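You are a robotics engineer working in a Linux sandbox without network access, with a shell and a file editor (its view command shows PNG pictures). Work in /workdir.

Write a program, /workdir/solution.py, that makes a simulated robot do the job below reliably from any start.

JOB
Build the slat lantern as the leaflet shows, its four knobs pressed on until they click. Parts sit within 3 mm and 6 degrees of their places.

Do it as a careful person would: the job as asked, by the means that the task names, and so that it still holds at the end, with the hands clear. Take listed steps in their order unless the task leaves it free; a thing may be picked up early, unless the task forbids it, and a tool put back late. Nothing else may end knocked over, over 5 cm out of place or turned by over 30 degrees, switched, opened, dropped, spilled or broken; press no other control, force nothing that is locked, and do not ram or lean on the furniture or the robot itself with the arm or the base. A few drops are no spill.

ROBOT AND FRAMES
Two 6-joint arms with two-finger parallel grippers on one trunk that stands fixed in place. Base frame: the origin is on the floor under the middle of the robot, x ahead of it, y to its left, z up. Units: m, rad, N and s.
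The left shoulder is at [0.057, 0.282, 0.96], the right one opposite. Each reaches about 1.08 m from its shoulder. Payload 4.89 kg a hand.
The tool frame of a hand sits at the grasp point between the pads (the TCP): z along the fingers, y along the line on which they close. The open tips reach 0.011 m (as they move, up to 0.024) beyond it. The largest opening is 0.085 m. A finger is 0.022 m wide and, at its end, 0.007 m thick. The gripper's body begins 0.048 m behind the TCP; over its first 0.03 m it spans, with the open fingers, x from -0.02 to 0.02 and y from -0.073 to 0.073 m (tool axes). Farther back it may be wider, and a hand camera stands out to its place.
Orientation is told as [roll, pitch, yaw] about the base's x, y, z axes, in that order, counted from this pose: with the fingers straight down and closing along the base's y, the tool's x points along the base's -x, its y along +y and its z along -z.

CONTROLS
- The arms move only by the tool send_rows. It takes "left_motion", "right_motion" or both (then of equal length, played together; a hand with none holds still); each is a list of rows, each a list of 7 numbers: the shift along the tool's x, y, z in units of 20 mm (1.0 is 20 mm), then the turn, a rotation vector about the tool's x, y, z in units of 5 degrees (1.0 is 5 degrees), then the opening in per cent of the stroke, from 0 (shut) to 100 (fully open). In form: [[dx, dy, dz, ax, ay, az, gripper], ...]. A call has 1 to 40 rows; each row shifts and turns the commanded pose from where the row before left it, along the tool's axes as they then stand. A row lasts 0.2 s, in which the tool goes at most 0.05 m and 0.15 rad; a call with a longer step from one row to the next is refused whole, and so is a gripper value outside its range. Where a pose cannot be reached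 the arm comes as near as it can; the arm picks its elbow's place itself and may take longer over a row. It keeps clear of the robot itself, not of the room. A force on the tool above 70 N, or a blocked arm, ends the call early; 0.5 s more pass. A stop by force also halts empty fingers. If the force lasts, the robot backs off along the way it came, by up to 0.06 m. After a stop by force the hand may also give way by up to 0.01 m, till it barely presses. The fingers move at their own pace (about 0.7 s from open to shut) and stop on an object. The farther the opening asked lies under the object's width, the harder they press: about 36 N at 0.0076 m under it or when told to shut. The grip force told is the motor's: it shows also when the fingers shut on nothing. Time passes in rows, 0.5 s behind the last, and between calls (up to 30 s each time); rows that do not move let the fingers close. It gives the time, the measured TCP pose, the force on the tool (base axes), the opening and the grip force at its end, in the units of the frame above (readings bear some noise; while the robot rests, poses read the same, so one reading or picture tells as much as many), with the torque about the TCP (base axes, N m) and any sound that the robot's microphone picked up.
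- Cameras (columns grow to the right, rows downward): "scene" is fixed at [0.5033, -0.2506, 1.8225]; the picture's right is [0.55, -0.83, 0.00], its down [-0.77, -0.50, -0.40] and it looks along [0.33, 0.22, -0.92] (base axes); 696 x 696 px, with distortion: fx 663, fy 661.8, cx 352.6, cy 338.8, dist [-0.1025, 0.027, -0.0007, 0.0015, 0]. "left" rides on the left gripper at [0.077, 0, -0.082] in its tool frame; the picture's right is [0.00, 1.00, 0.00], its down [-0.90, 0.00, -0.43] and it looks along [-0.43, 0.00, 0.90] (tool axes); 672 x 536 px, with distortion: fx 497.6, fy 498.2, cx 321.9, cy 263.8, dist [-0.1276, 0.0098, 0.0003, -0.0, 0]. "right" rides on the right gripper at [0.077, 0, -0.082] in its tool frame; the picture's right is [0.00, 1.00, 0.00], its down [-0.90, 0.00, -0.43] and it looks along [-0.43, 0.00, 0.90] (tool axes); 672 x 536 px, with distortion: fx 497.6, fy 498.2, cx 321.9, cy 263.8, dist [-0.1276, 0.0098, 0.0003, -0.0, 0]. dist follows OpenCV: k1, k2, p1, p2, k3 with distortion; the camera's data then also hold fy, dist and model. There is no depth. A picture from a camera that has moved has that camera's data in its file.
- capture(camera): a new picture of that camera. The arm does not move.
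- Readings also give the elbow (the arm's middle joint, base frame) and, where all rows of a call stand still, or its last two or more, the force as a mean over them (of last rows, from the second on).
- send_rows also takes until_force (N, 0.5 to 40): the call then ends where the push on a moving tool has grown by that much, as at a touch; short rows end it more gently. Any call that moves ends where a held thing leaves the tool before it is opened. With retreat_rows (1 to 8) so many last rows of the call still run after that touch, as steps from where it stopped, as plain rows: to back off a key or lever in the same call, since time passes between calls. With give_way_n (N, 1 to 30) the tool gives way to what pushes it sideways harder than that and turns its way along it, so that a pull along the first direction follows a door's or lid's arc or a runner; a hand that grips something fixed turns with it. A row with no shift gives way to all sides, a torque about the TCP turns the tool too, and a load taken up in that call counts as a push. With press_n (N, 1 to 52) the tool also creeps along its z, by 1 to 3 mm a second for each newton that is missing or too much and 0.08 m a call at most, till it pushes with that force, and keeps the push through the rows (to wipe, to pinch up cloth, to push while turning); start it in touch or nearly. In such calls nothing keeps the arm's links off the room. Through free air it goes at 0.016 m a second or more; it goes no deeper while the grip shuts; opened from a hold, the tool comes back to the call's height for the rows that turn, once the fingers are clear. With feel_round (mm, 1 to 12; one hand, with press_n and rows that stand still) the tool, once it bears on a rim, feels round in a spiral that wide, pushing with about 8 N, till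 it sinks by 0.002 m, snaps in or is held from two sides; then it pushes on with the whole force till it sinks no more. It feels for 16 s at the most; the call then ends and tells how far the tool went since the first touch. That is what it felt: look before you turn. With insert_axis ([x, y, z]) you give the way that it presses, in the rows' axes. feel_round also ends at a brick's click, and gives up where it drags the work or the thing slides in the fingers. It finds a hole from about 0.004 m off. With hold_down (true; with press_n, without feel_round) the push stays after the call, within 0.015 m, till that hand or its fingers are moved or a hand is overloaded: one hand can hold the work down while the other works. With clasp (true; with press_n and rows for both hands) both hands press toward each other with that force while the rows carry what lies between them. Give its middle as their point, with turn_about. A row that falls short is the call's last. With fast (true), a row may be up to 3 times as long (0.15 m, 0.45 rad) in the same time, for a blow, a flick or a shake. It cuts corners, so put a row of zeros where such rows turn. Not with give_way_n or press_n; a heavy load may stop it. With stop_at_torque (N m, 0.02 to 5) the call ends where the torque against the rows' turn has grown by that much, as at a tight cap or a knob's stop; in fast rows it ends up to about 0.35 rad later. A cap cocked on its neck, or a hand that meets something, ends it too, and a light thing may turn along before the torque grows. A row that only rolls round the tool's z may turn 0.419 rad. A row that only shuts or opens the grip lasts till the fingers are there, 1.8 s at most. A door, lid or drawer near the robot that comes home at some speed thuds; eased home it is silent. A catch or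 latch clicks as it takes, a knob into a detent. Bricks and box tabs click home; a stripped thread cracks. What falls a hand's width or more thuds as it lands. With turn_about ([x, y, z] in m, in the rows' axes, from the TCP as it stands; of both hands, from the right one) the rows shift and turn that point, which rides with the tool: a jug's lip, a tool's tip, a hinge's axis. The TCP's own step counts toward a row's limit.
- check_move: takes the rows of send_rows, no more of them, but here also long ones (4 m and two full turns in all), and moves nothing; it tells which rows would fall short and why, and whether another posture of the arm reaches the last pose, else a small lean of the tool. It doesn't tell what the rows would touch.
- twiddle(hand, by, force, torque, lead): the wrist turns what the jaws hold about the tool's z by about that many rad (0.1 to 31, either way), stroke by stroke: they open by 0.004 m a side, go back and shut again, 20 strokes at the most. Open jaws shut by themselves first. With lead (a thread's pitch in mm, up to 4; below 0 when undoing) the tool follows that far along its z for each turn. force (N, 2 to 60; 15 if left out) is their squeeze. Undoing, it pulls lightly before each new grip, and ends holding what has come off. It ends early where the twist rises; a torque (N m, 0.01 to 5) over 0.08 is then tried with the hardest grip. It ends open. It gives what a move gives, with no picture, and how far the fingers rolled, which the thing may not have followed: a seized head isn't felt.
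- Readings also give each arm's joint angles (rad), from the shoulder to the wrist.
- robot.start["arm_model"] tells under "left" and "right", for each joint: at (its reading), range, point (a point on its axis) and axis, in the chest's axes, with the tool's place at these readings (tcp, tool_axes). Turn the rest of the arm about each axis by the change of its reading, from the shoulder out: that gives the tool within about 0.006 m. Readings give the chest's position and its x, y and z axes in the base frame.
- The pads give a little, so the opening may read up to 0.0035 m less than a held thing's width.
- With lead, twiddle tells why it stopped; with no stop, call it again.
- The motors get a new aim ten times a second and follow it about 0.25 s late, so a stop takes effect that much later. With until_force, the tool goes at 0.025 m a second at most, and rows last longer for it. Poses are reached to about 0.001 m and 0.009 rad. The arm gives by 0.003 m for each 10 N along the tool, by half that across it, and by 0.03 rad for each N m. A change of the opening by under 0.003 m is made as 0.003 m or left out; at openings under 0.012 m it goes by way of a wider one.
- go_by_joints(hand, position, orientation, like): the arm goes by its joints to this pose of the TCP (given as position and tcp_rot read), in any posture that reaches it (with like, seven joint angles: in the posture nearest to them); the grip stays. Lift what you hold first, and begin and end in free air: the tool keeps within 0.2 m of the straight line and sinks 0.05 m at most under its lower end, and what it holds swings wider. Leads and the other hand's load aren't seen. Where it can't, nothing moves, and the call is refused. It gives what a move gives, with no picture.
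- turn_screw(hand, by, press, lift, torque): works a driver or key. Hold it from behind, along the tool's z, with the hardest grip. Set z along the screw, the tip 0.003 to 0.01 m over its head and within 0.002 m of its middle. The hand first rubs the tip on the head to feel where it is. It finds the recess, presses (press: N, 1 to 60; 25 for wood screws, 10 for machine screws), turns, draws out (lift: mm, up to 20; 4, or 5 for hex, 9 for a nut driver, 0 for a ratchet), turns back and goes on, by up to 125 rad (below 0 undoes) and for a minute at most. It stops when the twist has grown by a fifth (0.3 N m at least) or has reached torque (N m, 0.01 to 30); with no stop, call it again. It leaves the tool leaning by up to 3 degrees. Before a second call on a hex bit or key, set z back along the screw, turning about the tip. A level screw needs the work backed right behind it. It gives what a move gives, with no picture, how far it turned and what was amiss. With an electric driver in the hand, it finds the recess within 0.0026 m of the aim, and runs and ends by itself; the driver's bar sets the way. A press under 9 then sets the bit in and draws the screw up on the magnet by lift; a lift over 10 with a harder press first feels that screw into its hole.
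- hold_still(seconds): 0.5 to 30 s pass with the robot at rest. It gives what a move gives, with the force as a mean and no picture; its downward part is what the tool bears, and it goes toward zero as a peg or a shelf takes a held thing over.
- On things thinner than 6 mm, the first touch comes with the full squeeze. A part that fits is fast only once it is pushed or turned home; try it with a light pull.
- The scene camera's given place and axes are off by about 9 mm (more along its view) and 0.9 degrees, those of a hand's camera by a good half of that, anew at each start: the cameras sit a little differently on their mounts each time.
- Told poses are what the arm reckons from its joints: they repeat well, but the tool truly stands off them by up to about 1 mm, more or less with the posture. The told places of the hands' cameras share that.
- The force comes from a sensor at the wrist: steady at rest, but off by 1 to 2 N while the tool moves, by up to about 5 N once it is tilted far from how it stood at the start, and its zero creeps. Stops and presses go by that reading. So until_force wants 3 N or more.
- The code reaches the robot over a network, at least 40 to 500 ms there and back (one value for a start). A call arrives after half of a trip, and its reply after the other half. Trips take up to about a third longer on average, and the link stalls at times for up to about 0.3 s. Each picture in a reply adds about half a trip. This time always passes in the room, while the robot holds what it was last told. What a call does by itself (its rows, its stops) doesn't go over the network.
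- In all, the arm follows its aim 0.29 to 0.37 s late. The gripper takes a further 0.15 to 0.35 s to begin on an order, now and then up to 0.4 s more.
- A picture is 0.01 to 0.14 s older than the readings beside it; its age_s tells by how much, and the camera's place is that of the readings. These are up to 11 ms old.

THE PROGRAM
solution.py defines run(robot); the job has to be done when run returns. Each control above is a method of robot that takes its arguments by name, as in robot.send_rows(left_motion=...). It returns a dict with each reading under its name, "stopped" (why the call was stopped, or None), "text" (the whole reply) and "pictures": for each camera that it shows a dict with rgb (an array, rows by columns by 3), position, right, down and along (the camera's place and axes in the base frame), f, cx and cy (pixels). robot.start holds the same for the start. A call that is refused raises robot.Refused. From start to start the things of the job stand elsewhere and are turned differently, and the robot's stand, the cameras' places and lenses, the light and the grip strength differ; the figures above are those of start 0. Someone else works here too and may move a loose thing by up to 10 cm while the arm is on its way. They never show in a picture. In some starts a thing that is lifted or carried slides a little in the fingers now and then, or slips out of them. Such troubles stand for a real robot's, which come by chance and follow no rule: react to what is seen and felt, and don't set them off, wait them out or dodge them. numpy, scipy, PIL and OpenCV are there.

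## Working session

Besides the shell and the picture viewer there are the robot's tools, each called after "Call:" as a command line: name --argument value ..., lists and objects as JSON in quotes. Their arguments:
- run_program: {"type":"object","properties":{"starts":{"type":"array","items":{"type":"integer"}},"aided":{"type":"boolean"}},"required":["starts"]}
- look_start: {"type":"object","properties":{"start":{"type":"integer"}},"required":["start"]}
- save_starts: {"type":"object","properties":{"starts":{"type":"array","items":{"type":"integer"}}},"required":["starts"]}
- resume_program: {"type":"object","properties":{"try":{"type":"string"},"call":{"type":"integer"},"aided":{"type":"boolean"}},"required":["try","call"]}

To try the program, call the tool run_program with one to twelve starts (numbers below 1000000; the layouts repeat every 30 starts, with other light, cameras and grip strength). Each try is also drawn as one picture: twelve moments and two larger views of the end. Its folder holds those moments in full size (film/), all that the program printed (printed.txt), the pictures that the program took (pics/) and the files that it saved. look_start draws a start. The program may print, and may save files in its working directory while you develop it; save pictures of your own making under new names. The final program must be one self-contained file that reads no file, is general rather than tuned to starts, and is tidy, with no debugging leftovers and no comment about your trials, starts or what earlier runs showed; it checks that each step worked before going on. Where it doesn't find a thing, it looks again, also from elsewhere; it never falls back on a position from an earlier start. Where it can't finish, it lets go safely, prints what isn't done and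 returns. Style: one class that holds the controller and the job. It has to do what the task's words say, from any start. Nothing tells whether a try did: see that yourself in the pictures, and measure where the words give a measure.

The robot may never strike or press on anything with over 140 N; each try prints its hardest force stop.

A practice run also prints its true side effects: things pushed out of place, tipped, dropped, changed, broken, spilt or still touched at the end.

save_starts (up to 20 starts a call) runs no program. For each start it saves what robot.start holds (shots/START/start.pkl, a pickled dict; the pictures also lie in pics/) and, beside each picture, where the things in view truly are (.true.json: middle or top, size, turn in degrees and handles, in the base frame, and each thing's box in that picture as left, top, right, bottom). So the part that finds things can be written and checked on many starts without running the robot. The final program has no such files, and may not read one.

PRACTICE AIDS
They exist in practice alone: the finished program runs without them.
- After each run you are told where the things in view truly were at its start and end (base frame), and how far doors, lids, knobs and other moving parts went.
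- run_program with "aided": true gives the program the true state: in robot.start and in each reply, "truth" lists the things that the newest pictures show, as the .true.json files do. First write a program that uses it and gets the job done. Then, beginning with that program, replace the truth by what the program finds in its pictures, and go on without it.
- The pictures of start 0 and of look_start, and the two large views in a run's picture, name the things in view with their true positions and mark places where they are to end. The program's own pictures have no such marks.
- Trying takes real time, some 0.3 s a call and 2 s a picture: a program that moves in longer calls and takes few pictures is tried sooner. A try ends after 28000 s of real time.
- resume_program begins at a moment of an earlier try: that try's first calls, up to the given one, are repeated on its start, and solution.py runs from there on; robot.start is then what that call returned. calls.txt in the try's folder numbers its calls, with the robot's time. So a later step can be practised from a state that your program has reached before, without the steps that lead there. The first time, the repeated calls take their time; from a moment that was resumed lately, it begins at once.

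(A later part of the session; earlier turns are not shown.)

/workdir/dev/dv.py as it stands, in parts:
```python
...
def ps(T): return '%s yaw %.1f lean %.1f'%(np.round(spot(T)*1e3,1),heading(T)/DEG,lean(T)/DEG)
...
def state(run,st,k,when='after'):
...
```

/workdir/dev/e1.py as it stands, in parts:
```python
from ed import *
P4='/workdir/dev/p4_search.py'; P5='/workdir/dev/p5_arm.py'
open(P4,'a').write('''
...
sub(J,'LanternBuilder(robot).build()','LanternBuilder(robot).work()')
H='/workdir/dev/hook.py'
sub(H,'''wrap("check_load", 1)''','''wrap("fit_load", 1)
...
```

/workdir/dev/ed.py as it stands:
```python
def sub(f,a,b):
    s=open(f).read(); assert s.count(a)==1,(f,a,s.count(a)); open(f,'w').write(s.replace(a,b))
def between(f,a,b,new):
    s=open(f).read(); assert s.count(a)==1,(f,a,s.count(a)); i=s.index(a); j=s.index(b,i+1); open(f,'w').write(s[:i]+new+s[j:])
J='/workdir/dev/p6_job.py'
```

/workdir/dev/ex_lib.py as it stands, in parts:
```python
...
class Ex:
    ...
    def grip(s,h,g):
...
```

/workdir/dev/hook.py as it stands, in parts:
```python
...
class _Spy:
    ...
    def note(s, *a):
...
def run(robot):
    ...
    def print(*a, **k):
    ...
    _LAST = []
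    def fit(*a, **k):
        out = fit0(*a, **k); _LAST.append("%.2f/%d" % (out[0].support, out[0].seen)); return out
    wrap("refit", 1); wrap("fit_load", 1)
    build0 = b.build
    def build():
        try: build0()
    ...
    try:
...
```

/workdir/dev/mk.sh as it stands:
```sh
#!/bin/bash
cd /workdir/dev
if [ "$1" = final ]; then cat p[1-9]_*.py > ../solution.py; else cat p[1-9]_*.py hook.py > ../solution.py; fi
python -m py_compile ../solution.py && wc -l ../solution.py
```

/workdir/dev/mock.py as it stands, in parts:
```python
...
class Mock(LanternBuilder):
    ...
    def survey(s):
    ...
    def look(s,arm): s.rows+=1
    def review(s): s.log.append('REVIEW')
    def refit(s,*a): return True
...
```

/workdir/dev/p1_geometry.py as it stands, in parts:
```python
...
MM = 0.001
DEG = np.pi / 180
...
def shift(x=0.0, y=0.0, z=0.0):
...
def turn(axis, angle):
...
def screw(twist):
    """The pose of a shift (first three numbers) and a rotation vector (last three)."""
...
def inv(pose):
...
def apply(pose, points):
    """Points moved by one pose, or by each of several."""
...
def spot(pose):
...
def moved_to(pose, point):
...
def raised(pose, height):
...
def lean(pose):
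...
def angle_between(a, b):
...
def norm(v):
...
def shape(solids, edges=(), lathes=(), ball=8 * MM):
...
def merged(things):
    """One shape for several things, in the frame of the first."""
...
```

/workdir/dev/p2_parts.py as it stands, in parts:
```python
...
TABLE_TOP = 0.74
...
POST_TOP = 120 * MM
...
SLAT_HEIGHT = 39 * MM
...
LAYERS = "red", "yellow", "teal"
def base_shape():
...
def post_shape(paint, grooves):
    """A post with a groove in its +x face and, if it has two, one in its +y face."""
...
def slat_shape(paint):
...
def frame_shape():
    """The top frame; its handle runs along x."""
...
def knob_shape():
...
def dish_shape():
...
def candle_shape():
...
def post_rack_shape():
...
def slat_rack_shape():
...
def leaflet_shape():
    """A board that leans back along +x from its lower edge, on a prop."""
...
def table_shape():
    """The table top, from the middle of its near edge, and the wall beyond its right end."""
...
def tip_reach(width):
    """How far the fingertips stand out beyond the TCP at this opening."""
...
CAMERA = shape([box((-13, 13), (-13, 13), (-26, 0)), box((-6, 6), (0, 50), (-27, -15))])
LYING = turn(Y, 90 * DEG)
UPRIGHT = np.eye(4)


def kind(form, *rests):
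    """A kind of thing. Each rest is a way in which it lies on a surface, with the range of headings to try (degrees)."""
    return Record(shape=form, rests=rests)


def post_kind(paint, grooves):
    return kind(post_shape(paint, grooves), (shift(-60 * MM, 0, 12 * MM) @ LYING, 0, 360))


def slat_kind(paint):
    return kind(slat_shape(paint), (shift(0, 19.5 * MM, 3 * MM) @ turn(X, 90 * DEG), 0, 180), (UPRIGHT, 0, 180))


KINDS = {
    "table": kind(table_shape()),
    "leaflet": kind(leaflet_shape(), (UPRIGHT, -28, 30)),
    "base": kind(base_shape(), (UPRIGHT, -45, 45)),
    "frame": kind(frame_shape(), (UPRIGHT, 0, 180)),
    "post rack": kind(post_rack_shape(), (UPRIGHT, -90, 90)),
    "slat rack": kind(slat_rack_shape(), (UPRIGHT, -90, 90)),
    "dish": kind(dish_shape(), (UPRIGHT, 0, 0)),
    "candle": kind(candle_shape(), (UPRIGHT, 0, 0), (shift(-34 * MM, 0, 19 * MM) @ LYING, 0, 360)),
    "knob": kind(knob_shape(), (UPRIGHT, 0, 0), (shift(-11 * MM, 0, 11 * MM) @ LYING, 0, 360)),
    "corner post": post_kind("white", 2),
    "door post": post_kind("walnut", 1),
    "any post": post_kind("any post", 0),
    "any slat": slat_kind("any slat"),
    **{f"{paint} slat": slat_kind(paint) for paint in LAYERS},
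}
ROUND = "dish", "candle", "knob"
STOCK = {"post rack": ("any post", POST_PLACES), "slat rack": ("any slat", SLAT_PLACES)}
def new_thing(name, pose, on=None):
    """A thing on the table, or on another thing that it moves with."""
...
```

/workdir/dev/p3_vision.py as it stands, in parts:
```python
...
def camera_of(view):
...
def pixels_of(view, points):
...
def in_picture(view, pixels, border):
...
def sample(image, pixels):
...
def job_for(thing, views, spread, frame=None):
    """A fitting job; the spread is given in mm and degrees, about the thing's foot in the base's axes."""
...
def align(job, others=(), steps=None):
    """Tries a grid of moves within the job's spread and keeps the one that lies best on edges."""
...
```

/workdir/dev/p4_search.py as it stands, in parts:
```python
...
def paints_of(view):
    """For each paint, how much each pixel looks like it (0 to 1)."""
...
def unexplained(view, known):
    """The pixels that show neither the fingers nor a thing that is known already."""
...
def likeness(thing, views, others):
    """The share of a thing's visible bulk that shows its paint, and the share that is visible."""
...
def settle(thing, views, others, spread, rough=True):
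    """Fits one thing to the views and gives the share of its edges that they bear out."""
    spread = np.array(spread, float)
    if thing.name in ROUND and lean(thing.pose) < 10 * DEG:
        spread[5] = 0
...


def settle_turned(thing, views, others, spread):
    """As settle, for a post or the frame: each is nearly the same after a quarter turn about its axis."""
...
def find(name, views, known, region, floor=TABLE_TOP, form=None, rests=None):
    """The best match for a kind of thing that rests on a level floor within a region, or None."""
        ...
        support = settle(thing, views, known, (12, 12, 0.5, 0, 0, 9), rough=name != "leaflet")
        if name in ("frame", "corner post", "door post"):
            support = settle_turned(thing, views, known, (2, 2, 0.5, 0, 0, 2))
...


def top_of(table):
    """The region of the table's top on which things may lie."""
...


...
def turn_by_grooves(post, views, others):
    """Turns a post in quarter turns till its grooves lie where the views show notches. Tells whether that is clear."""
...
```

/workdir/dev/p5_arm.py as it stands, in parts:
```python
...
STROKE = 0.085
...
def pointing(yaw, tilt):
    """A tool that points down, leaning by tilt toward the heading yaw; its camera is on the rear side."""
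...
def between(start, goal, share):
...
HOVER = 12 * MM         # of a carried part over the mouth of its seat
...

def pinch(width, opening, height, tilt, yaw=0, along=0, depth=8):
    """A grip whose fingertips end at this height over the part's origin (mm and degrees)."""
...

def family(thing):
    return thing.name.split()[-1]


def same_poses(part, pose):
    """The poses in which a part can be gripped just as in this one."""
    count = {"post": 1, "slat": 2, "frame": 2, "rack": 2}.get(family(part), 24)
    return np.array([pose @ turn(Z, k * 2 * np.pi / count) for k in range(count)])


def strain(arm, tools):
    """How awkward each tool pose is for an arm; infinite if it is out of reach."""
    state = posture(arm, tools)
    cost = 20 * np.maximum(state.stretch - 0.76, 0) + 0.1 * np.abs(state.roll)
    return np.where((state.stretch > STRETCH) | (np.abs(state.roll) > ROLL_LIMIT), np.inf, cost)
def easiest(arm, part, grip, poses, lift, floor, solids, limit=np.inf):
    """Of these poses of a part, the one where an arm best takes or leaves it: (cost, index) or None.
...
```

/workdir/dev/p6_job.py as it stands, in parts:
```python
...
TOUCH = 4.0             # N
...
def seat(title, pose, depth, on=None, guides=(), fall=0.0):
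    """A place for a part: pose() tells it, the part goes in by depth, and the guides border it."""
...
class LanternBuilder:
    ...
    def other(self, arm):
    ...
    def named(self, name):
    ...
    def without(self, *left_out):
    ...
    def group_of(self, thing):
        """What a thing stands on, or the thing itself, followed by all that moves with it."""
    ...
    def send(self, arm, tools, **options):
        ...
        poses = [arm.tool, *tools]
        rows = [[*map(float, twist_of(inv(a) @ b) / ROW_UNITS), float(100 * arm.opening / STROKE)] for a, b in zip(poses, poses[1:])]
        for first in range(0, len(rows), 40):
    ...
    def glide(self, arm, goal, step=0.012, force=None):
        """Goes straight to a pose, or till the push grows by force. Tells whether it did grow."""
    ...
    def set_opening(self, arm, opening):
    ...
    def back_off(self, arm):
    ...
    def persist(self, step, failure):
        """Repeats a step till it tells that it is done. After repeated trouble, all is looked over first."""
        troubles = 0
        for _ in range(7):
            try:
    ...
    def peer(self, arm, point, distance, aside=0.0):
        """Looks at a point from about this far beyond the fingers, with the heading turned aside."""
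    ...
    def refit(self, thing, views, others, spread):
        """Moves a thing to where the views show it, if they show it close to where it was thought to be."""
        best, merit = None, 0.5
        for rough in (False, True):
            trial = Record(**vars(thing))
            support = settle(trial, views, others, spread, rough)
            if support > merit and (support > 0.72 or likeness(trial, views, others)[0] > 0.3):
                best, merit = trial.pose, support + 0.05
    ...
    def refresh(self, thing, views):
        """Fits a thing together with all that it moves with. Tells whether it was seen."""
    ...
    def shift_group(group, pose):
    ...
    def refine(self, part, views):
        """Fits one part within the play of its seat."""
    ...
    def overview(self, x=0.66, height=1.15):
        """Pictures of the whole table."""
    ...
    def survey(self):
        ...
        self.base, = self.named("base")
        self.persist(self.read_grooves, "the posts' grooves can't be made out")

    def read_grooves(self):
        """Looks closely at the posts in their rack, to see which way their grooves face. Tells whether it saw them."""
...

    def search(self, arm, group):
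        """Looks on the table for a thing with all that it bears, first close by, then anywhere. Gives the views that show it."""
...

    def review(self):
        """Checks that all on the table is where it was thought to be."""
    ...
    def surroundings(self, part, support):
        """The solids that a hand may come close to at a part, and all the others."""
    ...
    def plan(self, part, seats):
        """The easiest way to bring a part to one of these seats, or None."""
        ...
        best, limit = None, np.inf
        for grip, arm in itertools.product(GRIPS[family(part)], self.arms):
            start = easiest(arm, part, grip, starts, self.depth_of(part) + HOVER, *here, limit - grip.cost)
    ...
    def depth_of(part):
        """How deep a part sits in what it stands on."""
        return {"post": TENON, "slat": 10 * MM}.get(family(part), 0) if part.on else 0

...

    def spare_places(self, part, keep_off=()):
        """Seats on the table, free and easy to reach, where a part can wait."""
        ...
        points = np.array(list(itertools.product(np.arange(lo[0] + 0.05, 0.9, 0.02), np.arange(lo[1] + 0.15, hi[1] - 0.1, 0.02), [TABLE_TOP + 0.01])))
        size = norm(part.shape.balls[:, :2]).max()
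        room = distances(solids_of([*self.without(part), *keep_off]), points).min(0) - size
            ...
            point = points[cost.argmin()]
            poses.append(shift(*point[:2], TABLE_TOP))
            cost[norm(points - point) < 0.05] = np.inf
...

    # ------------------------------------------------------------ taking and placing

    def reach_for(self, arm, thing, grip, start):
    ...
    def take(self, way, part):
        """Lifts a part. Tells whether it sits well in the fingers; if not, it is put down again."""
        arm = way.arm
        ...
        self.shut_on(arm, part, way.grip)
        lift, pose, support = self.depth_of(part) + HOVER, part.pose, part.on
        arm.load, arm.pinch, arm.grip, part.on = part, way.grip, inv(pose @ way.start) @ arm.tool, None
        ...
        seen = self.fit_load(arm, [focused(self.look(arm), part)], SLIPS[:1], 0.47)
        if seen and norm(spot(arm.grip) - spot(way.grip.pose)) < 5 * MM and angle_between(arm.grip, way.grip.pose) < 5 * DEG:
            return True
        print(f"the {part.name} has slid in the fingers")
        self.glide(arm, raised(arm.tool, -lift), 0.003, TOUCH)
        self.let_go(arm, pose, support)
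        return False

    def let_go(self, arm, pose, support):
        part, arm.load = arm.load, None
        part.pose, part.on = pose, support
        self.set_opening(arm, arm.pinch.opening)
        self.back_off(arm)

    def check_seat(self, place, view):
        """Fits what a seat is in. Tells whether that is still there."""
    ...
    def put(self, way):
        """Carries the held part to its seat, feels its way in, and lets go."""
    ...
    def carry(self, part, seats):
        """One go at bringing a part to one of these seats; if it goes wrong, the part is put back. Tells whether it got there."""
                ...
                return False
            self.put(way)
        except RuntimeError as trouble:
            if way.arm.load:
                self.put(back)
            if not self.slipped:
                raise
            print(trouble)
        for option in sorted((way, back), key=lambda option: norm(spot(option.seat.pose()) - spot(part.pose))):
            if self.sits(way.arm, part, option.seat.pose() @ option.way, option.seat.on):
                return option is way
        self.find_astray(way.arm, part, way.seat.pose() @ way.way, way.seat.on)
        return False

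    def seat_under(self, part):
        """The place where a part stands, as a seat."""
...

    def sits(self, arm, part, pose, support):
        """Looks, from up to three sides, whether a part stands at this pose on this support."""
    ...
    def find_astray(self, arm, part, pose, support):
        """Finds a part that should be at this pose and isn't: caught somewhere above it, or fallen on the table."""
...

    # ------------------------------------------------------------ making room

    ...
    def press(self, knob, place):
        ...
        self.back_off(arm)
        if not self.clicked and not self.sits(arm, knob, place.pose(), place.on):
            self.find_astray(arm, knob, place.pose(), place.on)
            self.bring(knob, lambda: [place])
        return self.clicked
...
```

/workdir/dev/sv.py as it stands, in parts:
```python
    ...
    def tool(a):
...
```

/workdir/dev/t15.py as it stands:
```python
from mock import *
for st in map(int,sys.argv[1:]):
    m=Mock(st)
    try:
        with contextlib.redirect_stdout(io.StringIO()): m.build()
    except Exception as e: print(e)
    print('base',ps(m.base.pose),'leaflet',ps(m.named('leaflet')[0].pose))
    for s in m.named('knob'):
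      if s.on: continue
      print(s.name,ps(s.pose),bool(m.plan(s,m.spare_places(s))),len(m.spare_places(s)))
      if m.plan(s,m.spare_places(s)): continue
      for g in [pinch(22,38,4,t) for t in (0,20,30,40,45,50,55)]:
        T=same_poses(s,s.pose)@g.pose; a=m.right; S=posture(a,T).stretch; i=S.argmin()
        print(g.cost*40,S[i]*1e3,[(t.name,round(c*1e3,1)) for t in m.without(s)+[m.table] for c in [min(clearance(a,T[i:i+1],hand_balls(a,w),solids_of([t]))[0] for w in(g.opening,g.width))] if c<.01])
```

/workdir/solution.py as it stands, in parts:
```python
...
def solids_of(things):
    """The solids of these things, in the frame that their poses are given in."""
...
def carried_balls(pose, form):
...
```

```bash
cd /workdir/dev && cat > e2.py <<'E'
from ed import *
P2='/workdir/dev/p2_parts.py';P4='/workdir/dev/p4_search.py'; P5='/workdir/dev/p5_arm.py'
between(P2,'LYING = turn(Y, 90 * DEG)','ROUND = ','''UPRIGHT = np.eye(4)
LYING = {"candle": shift(-34 * MM, 0, 19 * MM) @ turn(Y, 90 * DEG), "knob": shift(-11 * MM, 0, 11 * MM) @ turn(Y, 90 * DEG),
         "post": shift(-60 * MM, 0, 12 * MM) @ turn(Y, 90 * DEG), "slat": shift(0, 19.5 * MM, 2.85 * MM) @ turn(X, 90 * DEG)}
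ON_END = shift(-19.5 * MM, 0, 48.2 * MM) @ turn(Y, 90 * DEG)


def kind(form, *rests):
    """A kind of thing. Each rest is a way in which it lies on the table, with the range of headings to try (degrees)."""
    return Record(shape=form, rests=rests)


def round_kind(form, lying):
    return kind(form, (UPRIGHT, 0, 0), *[(lying, yaw, yaw) for yaw in range(0, 360, 20)])


KINDS = {
    "table": kind(table_shape()),
    "leaflet": kind(leaflet_shape(), (UPRIGHT, -28, 30)),
    "base": kind(base_shape(), (UPRIGHT, -45, 45)),
    "frame": kind(frame_shape(), (UPRIGHT, 0, 180)),
    "post rack": kind(post_rack_shape(), (UPRIGHT, -90, 90)),
    "slat rack": kind(slat_rack_shape(), (UPRIGHT, -90, 90)),
    "dish": kind(dish_shape(), (UPRIGHT, 0, 0)),
    "candle": round_kind(candle_shape(), LYING["candle"]),
    "knob": round_kind(knob_shape(), LYING["knob"]),
    "corner post": kind(post_shape("white", 2)),
    "door post": kind(post_shape("walnut", 1)),
    "any post": kind(post_shape("any post", 0)),
    "any slat": kind(slat_shape("any slat")),
    **{f"{paint} slat": kind(slat_shape(paint)) for paint in LAYERS},
}
''')
open(P2,'a').write('''

def family(thing):
    return thing.name.split()[-1]


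def fallen(thing):
    return lean(thing.pose) > 20 * DEG


def flipped(thing, pose):
    """The pose of a post or slat that fills the same room upside down."""
    return pose @ shift(z=POST_TOP if family(thing) == "post" else SLAT_HEIGHT) @ turn(X, np.pi)
''')
between(P5,'def pinch(','def strain(','''def pinch(width, opening, height, tilt, yaw=0, along=0, depth=8, rest=UPRIGHT):
    """A grip whose fingertips end at this height over the part's origin (mm and degrees), for a part that rests so."""
    pads = shift(along * MM, 0, (height + depth * (np.cos(tilt * DEG) + np.sin(abs(tilt) * DEG))) * MM)
    pose = inv(rest) @ turn(Z, yaw * DEG) @ pads @ pointing(0, tilt * DEG) @ shift(z=depth * MM - tip_reach(width * MM))
    return Record(pose=pose, width=width * MM, opening=opening * MM, cost=abs(tilt) / 40)


TILTS = 0, 10, 20, 30, 40
GRIPS = {
    "base": [pinch(0, 0, 25, tilt, depth=5) for tilt in TILTS],
    "rack": [pinch(56, 74, 10, tilt, along=along) for tilt in TILTS for along in (-62, 0)],
    "dish": [pinch(52, 70, 7, tilt) for tilt in TILTS],
    "candle": [pinch(38, 58, 42, tilt) for tilt in TILTS],
    "knob": [pinch(22, 38, 4, tilt) for tilt in TILTS],
    "frame": [pinch(16, 40, 35, tilt) for tilt in TILTS],
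    "post": [pinch(24, 40, 85, tilt, yaw) for tilt in TILTS for yaw in (0, 90, 180, 270)],
    "slat": [pinch(6, 18, 22, tilt, along=-8) for tilt in TILTS[:3]],
}
SLANTS = 30, 40, 50, -40, -50, -60, 70, -70     # grips that suit a part both lying and standing
FALLEN_GRIPS = {
    "candle": [pinch(38, 58, 34, tilt) for tilt in SLANTS],
    "knob": [pinch(22, 38, 6.5, tilt, depth=3) for tilt in SLANTS],
    "post": [pinch(24, 40, height, tilt, yaw, depth=4) for tilt in SLANTS for height in (80, 50) for yaw in (0, 90, 180, 270)],
    "slat": [*[pinch(6, 18, 16, tilt, along=-30 * np.sign(tilt)) for tilt in (0, *SLANTS)],
             *[pinch(39, 54, 0.5, tilt, along=-20 * np.sign(tilt), rest=LYING["slat"]) for tilt in (0, *SLANTS)]],
}


def grips_for(part):
    return FALLEN_GRIPS.get(family(part), []) if fallen(part) else GRIPS[family(part)]


def same_poses(part, pose):
    """The poses in which a part can be gripped just as in this one."""
    count = {"post": 1, "slat": 2, "frame": 2, "rack": 2}.get(family(part), 24)
    poses = [pose @ turn(Z, k * 2 * np.pi / count) for k in range(count)]
    return np.array(poses + [flipped(part, pose) for pose in poses if family(part) == "slat" and fallen(part)])


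''')
sub(P4,'''    if thing.name in ROUND and lean(thing.pose) < 10 * DEG:''','''    if thing.name in ROUND and not fallen(thing):''')
sub(P4,'''        if name in ("frame", "corner post", "door post"):''','''        if name == "frame":''')
sub(P4,'''def top_of(table):''','''def tumbled(name, views, known, region):
    """Poses, turned any way, in which a post or slat fills the patches of its paint; they are bred from random ones."""
    form, random = KINDS[name].shape, np.random.default_rng(0)
    body = form.balls[form.ball_paints == form.paints[0]]
    lo, hi = (body[:, :3] - body[:, 3:]).min(0), (body[:, :3] + body[:, 3:]).max(0)
    half = (hi - lo) / 2
    probes = np.array(list(itertools.product(*[np.linspace(-0.9 * h, 0.9 * h, 2 + int(h / 0.012)) for h in half])))
    masks = [paints_of(view)[form.paints[0]] * unexplained(view, known) for view in views]
    fields = [cv2.GaussianBlur(mask - 0.5 * paints_of(view)["grey"], (0, 0), 1.5) for view, mask in zip(views, masks)]

    def evidence(points):
        pixels = [pixels_of(view, points) for view in views]
        return sum(sample(field, p) * in_picture(view, p, 1) for view, field, p in zip(views, fields, pixels))

    cells = np.stack(np.meshgrid(*[np.arange(*span, 0.007) for span in (*zip(*region), (TABLE_TOP + 0.003, TABLE_TOP + 0.15))]), -1)
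    weights = np.maximum(evidence(cells.reshape(len(cells), -1, 3)).ravel().astype(float), 0.01) ** 8
    seeds = random.choice(cells.reshape(-1, 3), 3000, p=weights / weights.sum())
    rays = []
    for view, mask in zip(views, masks):
        pixels = np.argwhere(mask > 0.6)[:, ::-1].astype(np.float32)
        for u, v in cv2.undistortPoints(random.choice(pixels, 40)[:, None], np.array(
                [[view.focal[0], 0, view.centre[0]], [0, view.focal[1], view.centre[1]], Z]), np.array(view.dist))[:, 0] if len(pixels) > 50 else ():
            rays.append([spot(camera_of(view)), camera_of(view)[:3, :3] @ (u, v, 1)])
    eyes, ways = np.array(rays).reshape(-1, 2, 3).transpose(1, 0, 2)
    for _ in range(3 if rays else 0):
        middles, turns = seeds + random.normal(0, 0.012, seeds.shape), Rotation.random(len(seeds), random)
        for scale in np.geomspace(1, 0.06, 14):
            axes = turns.as_matrix()
            points = middles[:, None] + probes @ axes.transpose(0, 2, 1)
            start, way = (eyes - middles[:, None]) @ axes, ways @ axes
            a, b = (-half - MM - start) / way, (half + MM - start) / way
            covered = (np.minimum(a, b).max(-1) < np.maximum(a, b).min(-1)).mean(1)
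            score = evidence(points).mean(1) / len(views) + covered - 50 * np.maximum(TABLE_TOP - points[..., 2].min(1), 0)
            best = np.argsort(-score)[np.arange(2000) % 100]
            fresh = scale * (np.arange(2000) >= 100)[:, None]
            middles = middles[best] + fresh * random.normal(0, 0.008, (2000, 3))
            turns = Rotation.from_rotvec(fresh * random.normal(0, 0.25, (2000, 3))) * turns[best]
        yield screw(np.r_[middles[0], turns[0].as_rotvec()]) @ shift(*-(lo + hi) / 2)


def find_anyhow(part, views, known, region, hints):
    """The pose of a part that may have fallen, or None. The hints are poses to try first."""
    def candidates():
        yield from hints
        for rest in KINDS[part.name].rests:
            found = find(part.name, views, known, region, rests=[rest])
            yield from [found.pose] if found else []
        for pose in tumbled(part.name, views, known, region) if family(part) in ("post", "slat") else ():
            if family(part) == "slat":
                yield pose if pose[2, 2] > 0 else flipped(part, pose)
            else:
                yield from [way @ turn(Z, k * 90 * DEG) for way in (pose, flipped(part, pose)) for k in range(4)]

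    best, merit = None, 0.55
    for count, pose in enumerate(candidates()):
        trial = new_thing(part.name, pose)
        for share in (1, 0.4):
            align(job_for(trial, views, share * np.array([3, 3, 3, 0, 0, 0]), shift(*apply(pose, part.shape.balls[:, :3]).mean(0))), known)
        tipping = 0.2 if KINDS[part.name].rests else 4
        support = settle(trial, views, known, (3, 3, 3, tipping, tipping, 4), rough=False)
        if support > merit and likeness(trial, views, known)[0] > 0.25:
            best, merit = trial.pose, support
        if merit > 0.85 and not fallen(Record(pose=best)) and count <= len(hints):
            break
    return best


def top_of(table):''')
# job
sub(J,'''float(100 * arm.opening / STROKE)]''','''0.0 if arm.load else float(100 * arm.opening / STROKE)]''')
sub(J,'''        self.set_opening(arm, arm.pinch.opening)
        self.back_off(arm)

    def check_seat''','''        self.set_opening(arm, arm.pinch.opening)
        self.back_off(arm)

    def check_seat''')
sub(J,'''        best, merit = None, 0.5
        for rough in (False, True):''','''        best, merit = None, 0.5
        sure = 1 if thing.name == "slat rack" else 0.6      # its slots repeat, so that the colours have to tell
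        for rough in (False, True):''')
sub(J,'''(support > 0.72 or likeness''','''(support > sure or likeness''')
between(J,'''    def search(''','''    def review(''','''    def glances(self, arm, places):
        """Views from three sides of each of these places in turn, and last of the whole table, each with the region shown."""
        arm.opening = STROKE
        for place in places:
            point = np.r_[place[:2], max(TABLE_TOP, place[2] - 0.05)]
            views = [self.peer(arm, point, 0.22, aside * DEG) for aside in (-65, 0, 65)]
            yield views, (np.maximum(place[:2] - 0.18, top_of(self.table)[0]), place[:2] + 0.18)
        yield self.overview(), top_of(self.table)

    def seek(self, arm, thing):
        """Finds a thing again that isn't where it was thought to be: with what it stood on, or else by itself."""
        root, *borne = group = self.group_of(thing)
        if root is self.base or root.name in STOCK:
            print(f"looking for the {root.name}")
            rests = [(moved_to(root.pose, (0, 0, 0)), -35, 35)]
            for views, region in self.glances(arm, [spot(root.pose)]):
                found = find(root.name, views, self.without(*group), region, form=merged(group), rests=rests)
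                if found:
                    self.shift_group(group, found.pose)
                    break
            else:
                raise RuntimeError(f"the {root.name} is not to be found")
            if thing is root or self.refine(thing, views):
                return
        self.locate(arm, thing)

    def locate(self, arm, part, options=()):
        """Finds a part that may have fallen. If it is in the seat of one of these options, gives that option."""
        print(f"looking for the {part.name}")
        hints = [option.seat.pose() @ option.way for option in options]
        places = [np.r_[spot(part.pose)[:2], TABLE_TOP]]
        for hint in sorted(hints, key=lambda hint: -hint[2, 3]):
            if norm(spot(hint)[:2] - places[0][:2]) < 0.05:
                places[0] = np.maximum(places[0], (0, -1, hint[2, 3]))
            else:
                places.append(spot(hint))
        part.pose, part.on = moved_to(part.pose, places[0]), None
        for views, region in self.glances(arm, places):
            pose = find_anyhow(part, views, self.without(part), region, hints)
            if pose is not None:
                part.pose = pose
                for option, hint in zip(options, hints):
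                    if norm((spot(pose) - spot(hint)) * (1, 1, 0.6)) < 2.5 * MM and pose[:3, 2] @ hint[:3, 2] > np.cos(3 * DEG):
                        part.on = option.seat.on
                        return option
                return None
        raise RuntimeError(f"the {part.name} is not to be found")

''')
sub(J,'''        self.persist(self.read_grooves, "the posts' grooves can't be made out")
''','''        posts = self.group_of(self.named("post rack")[0])[1:]
        for pair in (posts[:2], posts[2:]):
            self.read_grooves(self.right, pair)
''')
between(J,'''    def read_grooves(''','''    def glances(''','''    def read_grooves(self, arm, posts):
        """Looks closely at posts in their rack, till it is clear which way their grooves face."""
        arm.opening, views = 0.04, []
        for aside in (0, 50, -50, 0):
            views.append(self.peer(arm, np.mean([spot(post.pose) for post in posts], 0) + POST_TOP * Z, 0.09, aside * DEG))
            if not self.refresh(posts[0], views):
                self.seek(arm, posts[0].on)
                views = []
                continue
            for post in posts:
                settle_turned(post, views, self.without(post), (1, 1, 0.3, 0.3, 0.3, 3))
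            if all([turn_by_grooves(post, views, self.without(post)) for post in posts]):
                return

''')
sub(J,'itertools.product(GRIPS[family(part)], self.arms)','itertools.product(grips_for(part), self.arms)')
sub(J,'''.get(family(part), 0) if part.on else 0''','''.get(family(part), 0)''')
sub(J,'''        """How deep a part sits in what it stands on."""''','''        """How deep a part sits in its rack."""''')
sub(J,'''    def spare_places(self, part, keep_off=()):''','''    def spare_places(self, part, keep_off=(), rest=UPRIGHT):''')
sub(J,'''        size = norm(part.shape.balls[:, :2]).max()''','''        size = norm(apply(rest, part.shape.balls[:, :3])[:, :2]).max()''')
sub(J,'''            poses.append(shift(*point[:2], TABLE_TOP))''','''            poses.append(shift(*point[:2], TABLE_TOP) @ rest)''')
sub(J,'''    # ------------------------------------------------------------ taking and placing
''','''    def rack_places(self, part, rests):
        """The free seats in the rack of a post or slat."""
        rack, *others = self.group_of(self.named(f"{family(part)} rack")[0])
        places = [place @ rest for place in STOCK[rack.name][1] for rest in rests
                  if all(other is part or norm(spot(other.pose) - spot(rack.pose @ place)) > 0.015 for other in others)]
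        return [seat("its rack", lambda place=place: rack.pose @ place, self.depth_of(part), rack) for place in places]

    # ------------------------------------------------------------ taking and placing
''')
between(J,'''        if seen and norm(spot(arm.grip)''','''    def let_go''','''        if seen and norm(spot(arm.grip) - spot(way.grip.pose)) < 5 * MM and angle_between(arm.grip, way.grip.pose) < 5 * DEG:
            return True
        self.glide(arm, raised(arm.tool, -lift), 0.003, TOUCH)
        self.let_go(arm, pose, None)
        self.slipped = True
        raise RuntimeError(f"the {part.name} has slid in the fingers")

''')
sub(J,'''Tells whether it sits well in the fingers; if not, it is put down again."""''','''Tells whether it was in its place. If it slides in the fingers, it is put down again."""''')
sub(J,'''        lift, pose, support = self.depth_of(part) + HOVER, part.pose, part.on''','''        lift, pose = self.depth_of(part) + HOVER, part.pose''')
between(J,'''            self.put(way)
        except''','''    def seat_under''','''            self.put(way)
        except RuntimeError as trouble:
            if way.arm.load:
                self.put(back)
            if not self.slipped:
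                raise
            print(trouble)
        else:
            if self.sits(way.arm, part):
                return True
        return self.locate(way.arm, part, [back, way]) is way

''')
between(J,'''    def sits(''','''    # ------------------------------------------------------------ making room''','''    def sits(self, arm, part):
        """Looks, from up to three sides, whether a part stands where it was put."""
        group = self.group_of(part)
        top = max(apply(thing.pose, thing.shape.balls[:, :3])[:, 2].max() for thing in group)
        share = 0.3 if part.on is self.base and part.name != "knob" else 0.8
        point = np.r_[(1 - share) * spot(group[0].pose)[:2] + share * spot(part.pose)[:2], top - 0.02]
        views = []
        for aside in (0, 60, -60):
            views.append(self.peer(arm, point, 0.1, aside * DEG))
            seen, trial = self.refresh(part, views), Record(**vars(part))
            if part.on:
                seen = self.refit(trial, views, self.without(part), (1.5, 1.5, 2, 1, 1, 2))
            if seen and norm((spot(trial.pose) - spot(part.pose)) * (1, 1, 0.6)) < 2.5 * MM:
                for thing in group:
                    if thing is part or family(thing) == "post":
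                        self.refine(thing, views)
                return True
        return False

    def stand_up(self, part):
        """Takes a fallen part one step on: upright, a slat onto its end in a slot, or else to lie more handily."""
        quarters = [turn(Z, k * 90 * DEG) for k in range(4 if family(part) == "post" else 1)]
        stands = [self.spare_places(part) if part.name in ROUND else self.rack_places(part, quarters)]
        if family(part) == "slat":
            stands.append(self.rack_places(part, [ON_END]))
        seats = next((seats for seats in stands if self.plan(part, seats)), None)
        pose, limit = part.pose, np.inf
        for yaw in () if seats else range(0, 360, 45):
            rest = turn(Z, yaw * DEG) @ LYING[family(part)]
            for place in self.spare_places(part, rest=rest)[:2]:
                choice = [seat(place.title, (place.pose() @ quarter).copy, 0) for quarter in quarters]
                first, part.pose = self.plan(part, choice), place.pose()
                second, part.pose = first and self.plan(part, stands[-1]), pose
                if second and first.cost + second.cost < limit:
                    seats, limit = choice, first.cost + second.cost
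        if not seats:
            raise RuntimeError(f"the fallen {part.name} can't be taken up")
        if self.carry(part, seats) and family(part) == "post" and part.on:
            self.read_grooves(self.right, [part])

    def bring(self, part, seats):
        """Brings a part to one of the seats that seats() gives."""
        self.persist(lambda: self.stand_up(part) if fallen(part) else self.carry(part, seats()), f"the {part.name} could not be placed")

''')
sub(J,'''        if not self.clicked and not self.sits(arm, knob, place.pose(), place.on):
            self.find_astray(arm, knob, place.pose(), place.on)
            self.bring(knob, lambda: [place])''','''        if not (self.clicked or self.sits(arm, knob) or self.locate(arm, knob, [Record(seat=place, way=UPRIGHT)])):
            self.bring(knob, lambda: [place])''')
sub(J,'for _ in range(7):','for _ in range(9):')
E
python e2.py && ./mk.sh && cat > t28.py <<'E'
from dv import *
vs=[];
for k in(83,84,86):
    v,T=state(13,14,k,'before'); vs.append(v)
v,T=state(13,14,83,'before')
part=[t for t in T if t.name=='red slat' and t.on is not None and t.on.name=='slat rack'][0]; K=[t for t in T if t is not part]
c=spot(part.pose); reg=(c[:2]-.18,c[:2]+.18)
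t0=time.time()
for p in tumbled(part.name,vs,K,reg): print(ps(p),apply(p,[0,0,.0195])*1e3,time.time()-t0)
t0=time.time(); P=find_anyhow(part,vs,K,reg,[part.pose]); print(ps(P),apply(P,[0,0,.0195])*1e3,time.time()-t0)
part.pose=P; print(settle(part,vs,K,(1,1,1,1,1,1),False))
E
OMP_NUM_THREADS=1 python t28.py
```

```text
2015 ../solution.py
[648.4 130.1 787.6] yaw 86.5 lean 14.1 [648.07 125.39 768.69] 1.2157814502716064
[648.2 129.  789.1] yaw -93.4 lean 13.8 [647.99 124.36 770.13] 1.9973382949829102
[647.7 120.7 749.6] yaw 86.7 lean 13.4 [647.89 125.24 768.61] 2.7541134357452393
[647.7 120.1 752. ] yaw 86.6 lean 7.7 [647.82 122.75 771.29] 1.3545472621917725
0.8770764119601329
```

```bash
cd /workdir/dev && python - <<'E'
from ed import *
between(J,'''        places = [np.r_[spot(part.pose)[:2], TABLE_TOP]]''','''        part.pose, part.on = moved_to''','''        here = np.r_[spot(part.pose)[:2], TABLE_TOP]
        places = sorted(map(spot, hints), key=lambda place: norm((place - here)[:2]))
        if not places or norm((places[0] - here)[:2]) > 0.06:
            places.insert(0, here)
''')
H='/workdir/dev/hook.py'
sub(H,'''    build0 = b.build
''','''    if "scenario" in globals(): scenario(b, spy)
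    build0 = b.build
''')
sub(H,'''    def fit(*a, **k):''','''    fa0 = find_anyhow
    def fa(part, *a):
        p = fa0(part, *a); spy.note("     FOUND", part.name, None if p is None else (np.round(spot(p) * 1e3, 1).tolist(), "z", np.round(p[:3, 2], 2).tolist(), "x", np.round(p[:3, 0], 2).tolist()), max(_LAST[-60:] or [""])); return p
    globals()["find_anyhow"] = fa
    take0 = b.take
    def take(way, part):
        t = part.pose @ way.start @ way.grip.pose; e = way.seat.pose() @ way.way @ way.grip.pose
        spy.note("     TAKE", part.name, way.arm.name, "w%.0f" % (way.grip.width * 1e3), "tilt %.0f->%.0f" % (lean(t) / DEG, lean(e) / DEG), way.seat.title, "cost %.1f" % way.cost); return take0(way, part)
    b.take = take
    def fit(*a, **k):''')
open('scen.py','w').write('''

def scenario(b, spy):
    take0 = b.take; todo = []
    rng = np.random.default_rng(int(abs(b.left.tool[0, 3]) * 1e5))
    def take(way, part):
        ok = take0(way, part)
        if ok and todo and todo[0] is part:
            todo.pop(); arm = way.arm
            a = rng.uniform(0, 7); d = np.array([np.cos(a), np.sin(a), 0])
            tip = {"knob": 60, "candle": 35}.get(part.name, 6) * DEG
            goal = shift(*spot(arm.tool) + 0.005 * d + 0.03 * Z) @ turn(Y, -tip if tip > .2 else 0) @ turn(d, tip if tip < .2 else 0) @ moved_to(arm.tool, (0, 0, 0))
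            b.glide(arm, raised(arm.tool, 0.06 if tip > .2 else 0.03)); b.glide(arm, raised(goal, 0.015 if tip > .2 else 0))
            for g in (70, 0): spy.send_rows(**{arm.name + "_motion": [[0, 0, 0, 0, 0, 0, g]]})
            print("DROPPED", part.name)
        return ok
    b.take = take
    def build():
        b.survey()
        for name in SC:
            part = min(b.named(name), key=lambda t: t.pose[0, 3])
            try:
                todo[:] = [part]
                home = b.seat_under(part)
                b.bring(part, lambda: b.spare_places(part) if name in ROUND else [home])
                print("OK", name)
            except RuntimeError as e:
                print("FAILED", name, e)
                for arm in b.arms: b.clear(arm)
    b.build = build
SC = ["red slat", "knob", "corner post", "candle", "teal slat", "door post"]
''')
E
./mk.sh && cat scen.py >> ../solution.py && OMP_NUM_THREADS=1 python - <<'E'
import sys; sys.path.insert(0,'/workdir/dev')
from ed import *
sub('/workdir/dev/mock.py',"    def review(s)","    def read_grooves(s,*a): pass\n    def review(s)")
open('/workdir/dev/mock2.py','w').write('''from mock import *
def two(a):
    st,name=a; m=Mock(st); m.survey(); rng=np.random.default_rng(st); part=min(m.named(name),key=lambda t:t.pose[0,3]); t0=time.time()
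    c=spot(part.pose)
    while 1:
        P=shift(*(c[:2]+rng.uniform(-.13,.13,2)),TABLE_TOP)@turn(Z,rng.uniform(0,7))@LYING[family(part)]
        B=carried_balls(P,part.shape)
        if gap(solids_of(m.without(part)),B[:,:3],B[:,3])>.008 and B[:,0].min()>m.table.pose[0,3]+.02: break
    part.pose,part.on=P,None; err=''
    try:
        with contextlib.redirect_stdout(io.StringIO()):
            for k in range(5):
                if not fallen(part): break
                m.stand_up(part)
    except Exception as e: err=repr(e)[:45]
    return name,st,k if not fallen(part) else 'X',err,round(time.time()-t0)
if __name__=='__main__':
    from multiprocessing import Pool
    with Pool(2) as p:
        for name in sys.argv[1:]:
            R=p.map(two,[(st,name) for st in range(20)]); print(name,[r[2] for r in R],{r[3] for r in R},'cpu',max(r[4] for r in R),flush=True)
''')
E
OMP_NUM_THREADS=1 timeout 550 python mock2.py knob candle "corner post" "red slat" 2>&1 | tail
```

```text
2023 ../solution.py
knob ['X', 1, 1, 1, 1, 'X', 1, 1, 1, 'X', 2, 1, 2, 1, 1, 'X', 'X', 'X', 2, 1] {'', 'RuntimeError("the fallen knob can\'t be taken '} cpu 6
candle [2, 'X', 1, 1, 1, 1, 1, 1, 1, 'X', 'X', 1, 1, 'X', 1, 1, 1, 1, 1, 1] {'', 'RuntimeError("the fallen candle can\'t be take'} cpu 3
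corner post ['X', 1, 1, 'X', 1, 1, 1, 1, 1, 'X', 1, 'X', 'X', 1, 'X', 1, 'X', 1, 1, 1] {'', 'RuntimeError("the fallen corner post can\'t be'} cpu 2
red slat [2, 'X', 'X', 2, 'X', 'X', 2, 2, 'X', 'X', 'X', 2, 2, 'X', 3, 'X', 3, 'X', 'X', 2] {'', 'RuntimeError("the fallen red slat can\'t be ta'} cpu 3
```

```bash
cd /workdir/dev && python - <<'E'
from ed import *
P5='/workdir/dev/p5_arm.py'
sub(P5,'SLANTS = 30, 40, 50, -40, -50, -60, 70, -70 ','SLANTS = 30, 40, 50, 60, 75, 90, -40, -50, -60, -75, -90 ')
sub(P5,'''pinch(39, 54, 0.5, tilt, along=-20 * np.sign(tilt), rest=LYING["slat"]) for tilt in (0, *SLANTS)]''','''pinch(39, 54, 1.6 - abs(tilt) / 50, tilt, along=-20 * np.sign(tilt), rest=LYING["slat"]) for tilt in (0, 15, -15, 30, 40, -40, -50, -60)]''')
sub(P5,'''np.sign(tilt)) for tilt in (0, *SLANTS)],''','''np.sign(tilt)) for tilt in (0, 30, 40, 50, -40, -50, -60)],''')
sub('mock2.py',"    return name,st,k","""    if fallen(part):
        here=m.surroundings(part,None); S=same_poses(part,part.pose)
        free=[g for g in grips_for(part) for a in m.arms if easiest(a,part,g,S,.02,here[0],solids_of([]))]
        ok=[g for g in grips_for(part) for a in m.arms if easiest(a,part,g,S,.02,*here)]
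        B=carried_balls(part.pose,part.shape)
        print(name,st,k,np.round(B[:,:2].mean(0),2),'r %.2f'%min(norm(B[:,:2].mean(0)-a.shoulder[:2]) for a in m.arms),'gap %.0f'%(1e3*gap(solids_of(m.without(part)),B[:,:3],B[:,3])),len(free),len(ok))
    return name,st,k""")
E
OMP_NUM_THREADS=1 timeout 550 python mock2.py knob candle "corner post" "red slat" 2>&1 | cut -c1-120
```

```text
knob [2, 1, 1, 1, 1, 'X', 1, 1, 1, 2, 2, 1, 2, 1, 1, 'X', 2, 2, 2, 1] {'', 'RuntimeError("the fallen knob can\'t be take
candle [1, 2, 1, 1, 1, 1, 1, 1, 1, 'X', 1, 1, 1, 'X', 1, 1, 1, 1, 1, 1] {'', 'RuntimeError("the fallen candle can\'t be 
corner post ['X', 1, 1, 'X', 1, 1, 1, 1, 1, 'X', 1, 1, 'X', 1, 1, 1, 2, 1, 1, 1] {'', 'RuntimeError("the fallen corner p
red slat [2, 'X', 2, 2, 2, 'X', 2, 2, 'X', 2, 'X', 2, 2, 2, 2, 'X', 2, 2, 2, 2] {'', 'RuntimeError("the fallen red slat 
knob 5 0 [ 0.81 -0.32] r 0.75 gap 9 11 0
knob 15 0 [ 0.77 -0.43] r 0.71 gap 12 10 0
candle 9 0 [ 0.97 -0.03] r 0.99 gap 30 0 0
candle 13 0 [ 1.01 -0.37] r 0.95 gap 27 0 0
corner post 3 0 [ 0.78 -0.22] r 0.75 gap 9 5 0
corner post 12 0 [ 0.79 -0.36] r 0.73 gap 15 6 0
red slat 1 0 [0.83 0.32] r 0.77 gap 12 5 0
red slat 8 0 [0.79 0.35] r 0.73 gap 11 5 0
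corner post 0 0 [ 0.8  -0.28] r 0.75 gap 14 7 0
corner post 9 0 [ 0.88 -0.27] r 0.83 gap 8 6 0
red slat 5 0 [0.8  0.23] r 0.77 gap 9 8 0
red slat 10 0 [0.78 0.28] r 0.74 gap 12 5 0
red slat 15 0 [0.68 0.19] r 0.66 gap 9 12 0
```

```bash
cd /workdir/dev && ./mk.sh && cat scen.py >> ../solution.py
```

```text
2023 ../solution.py
```

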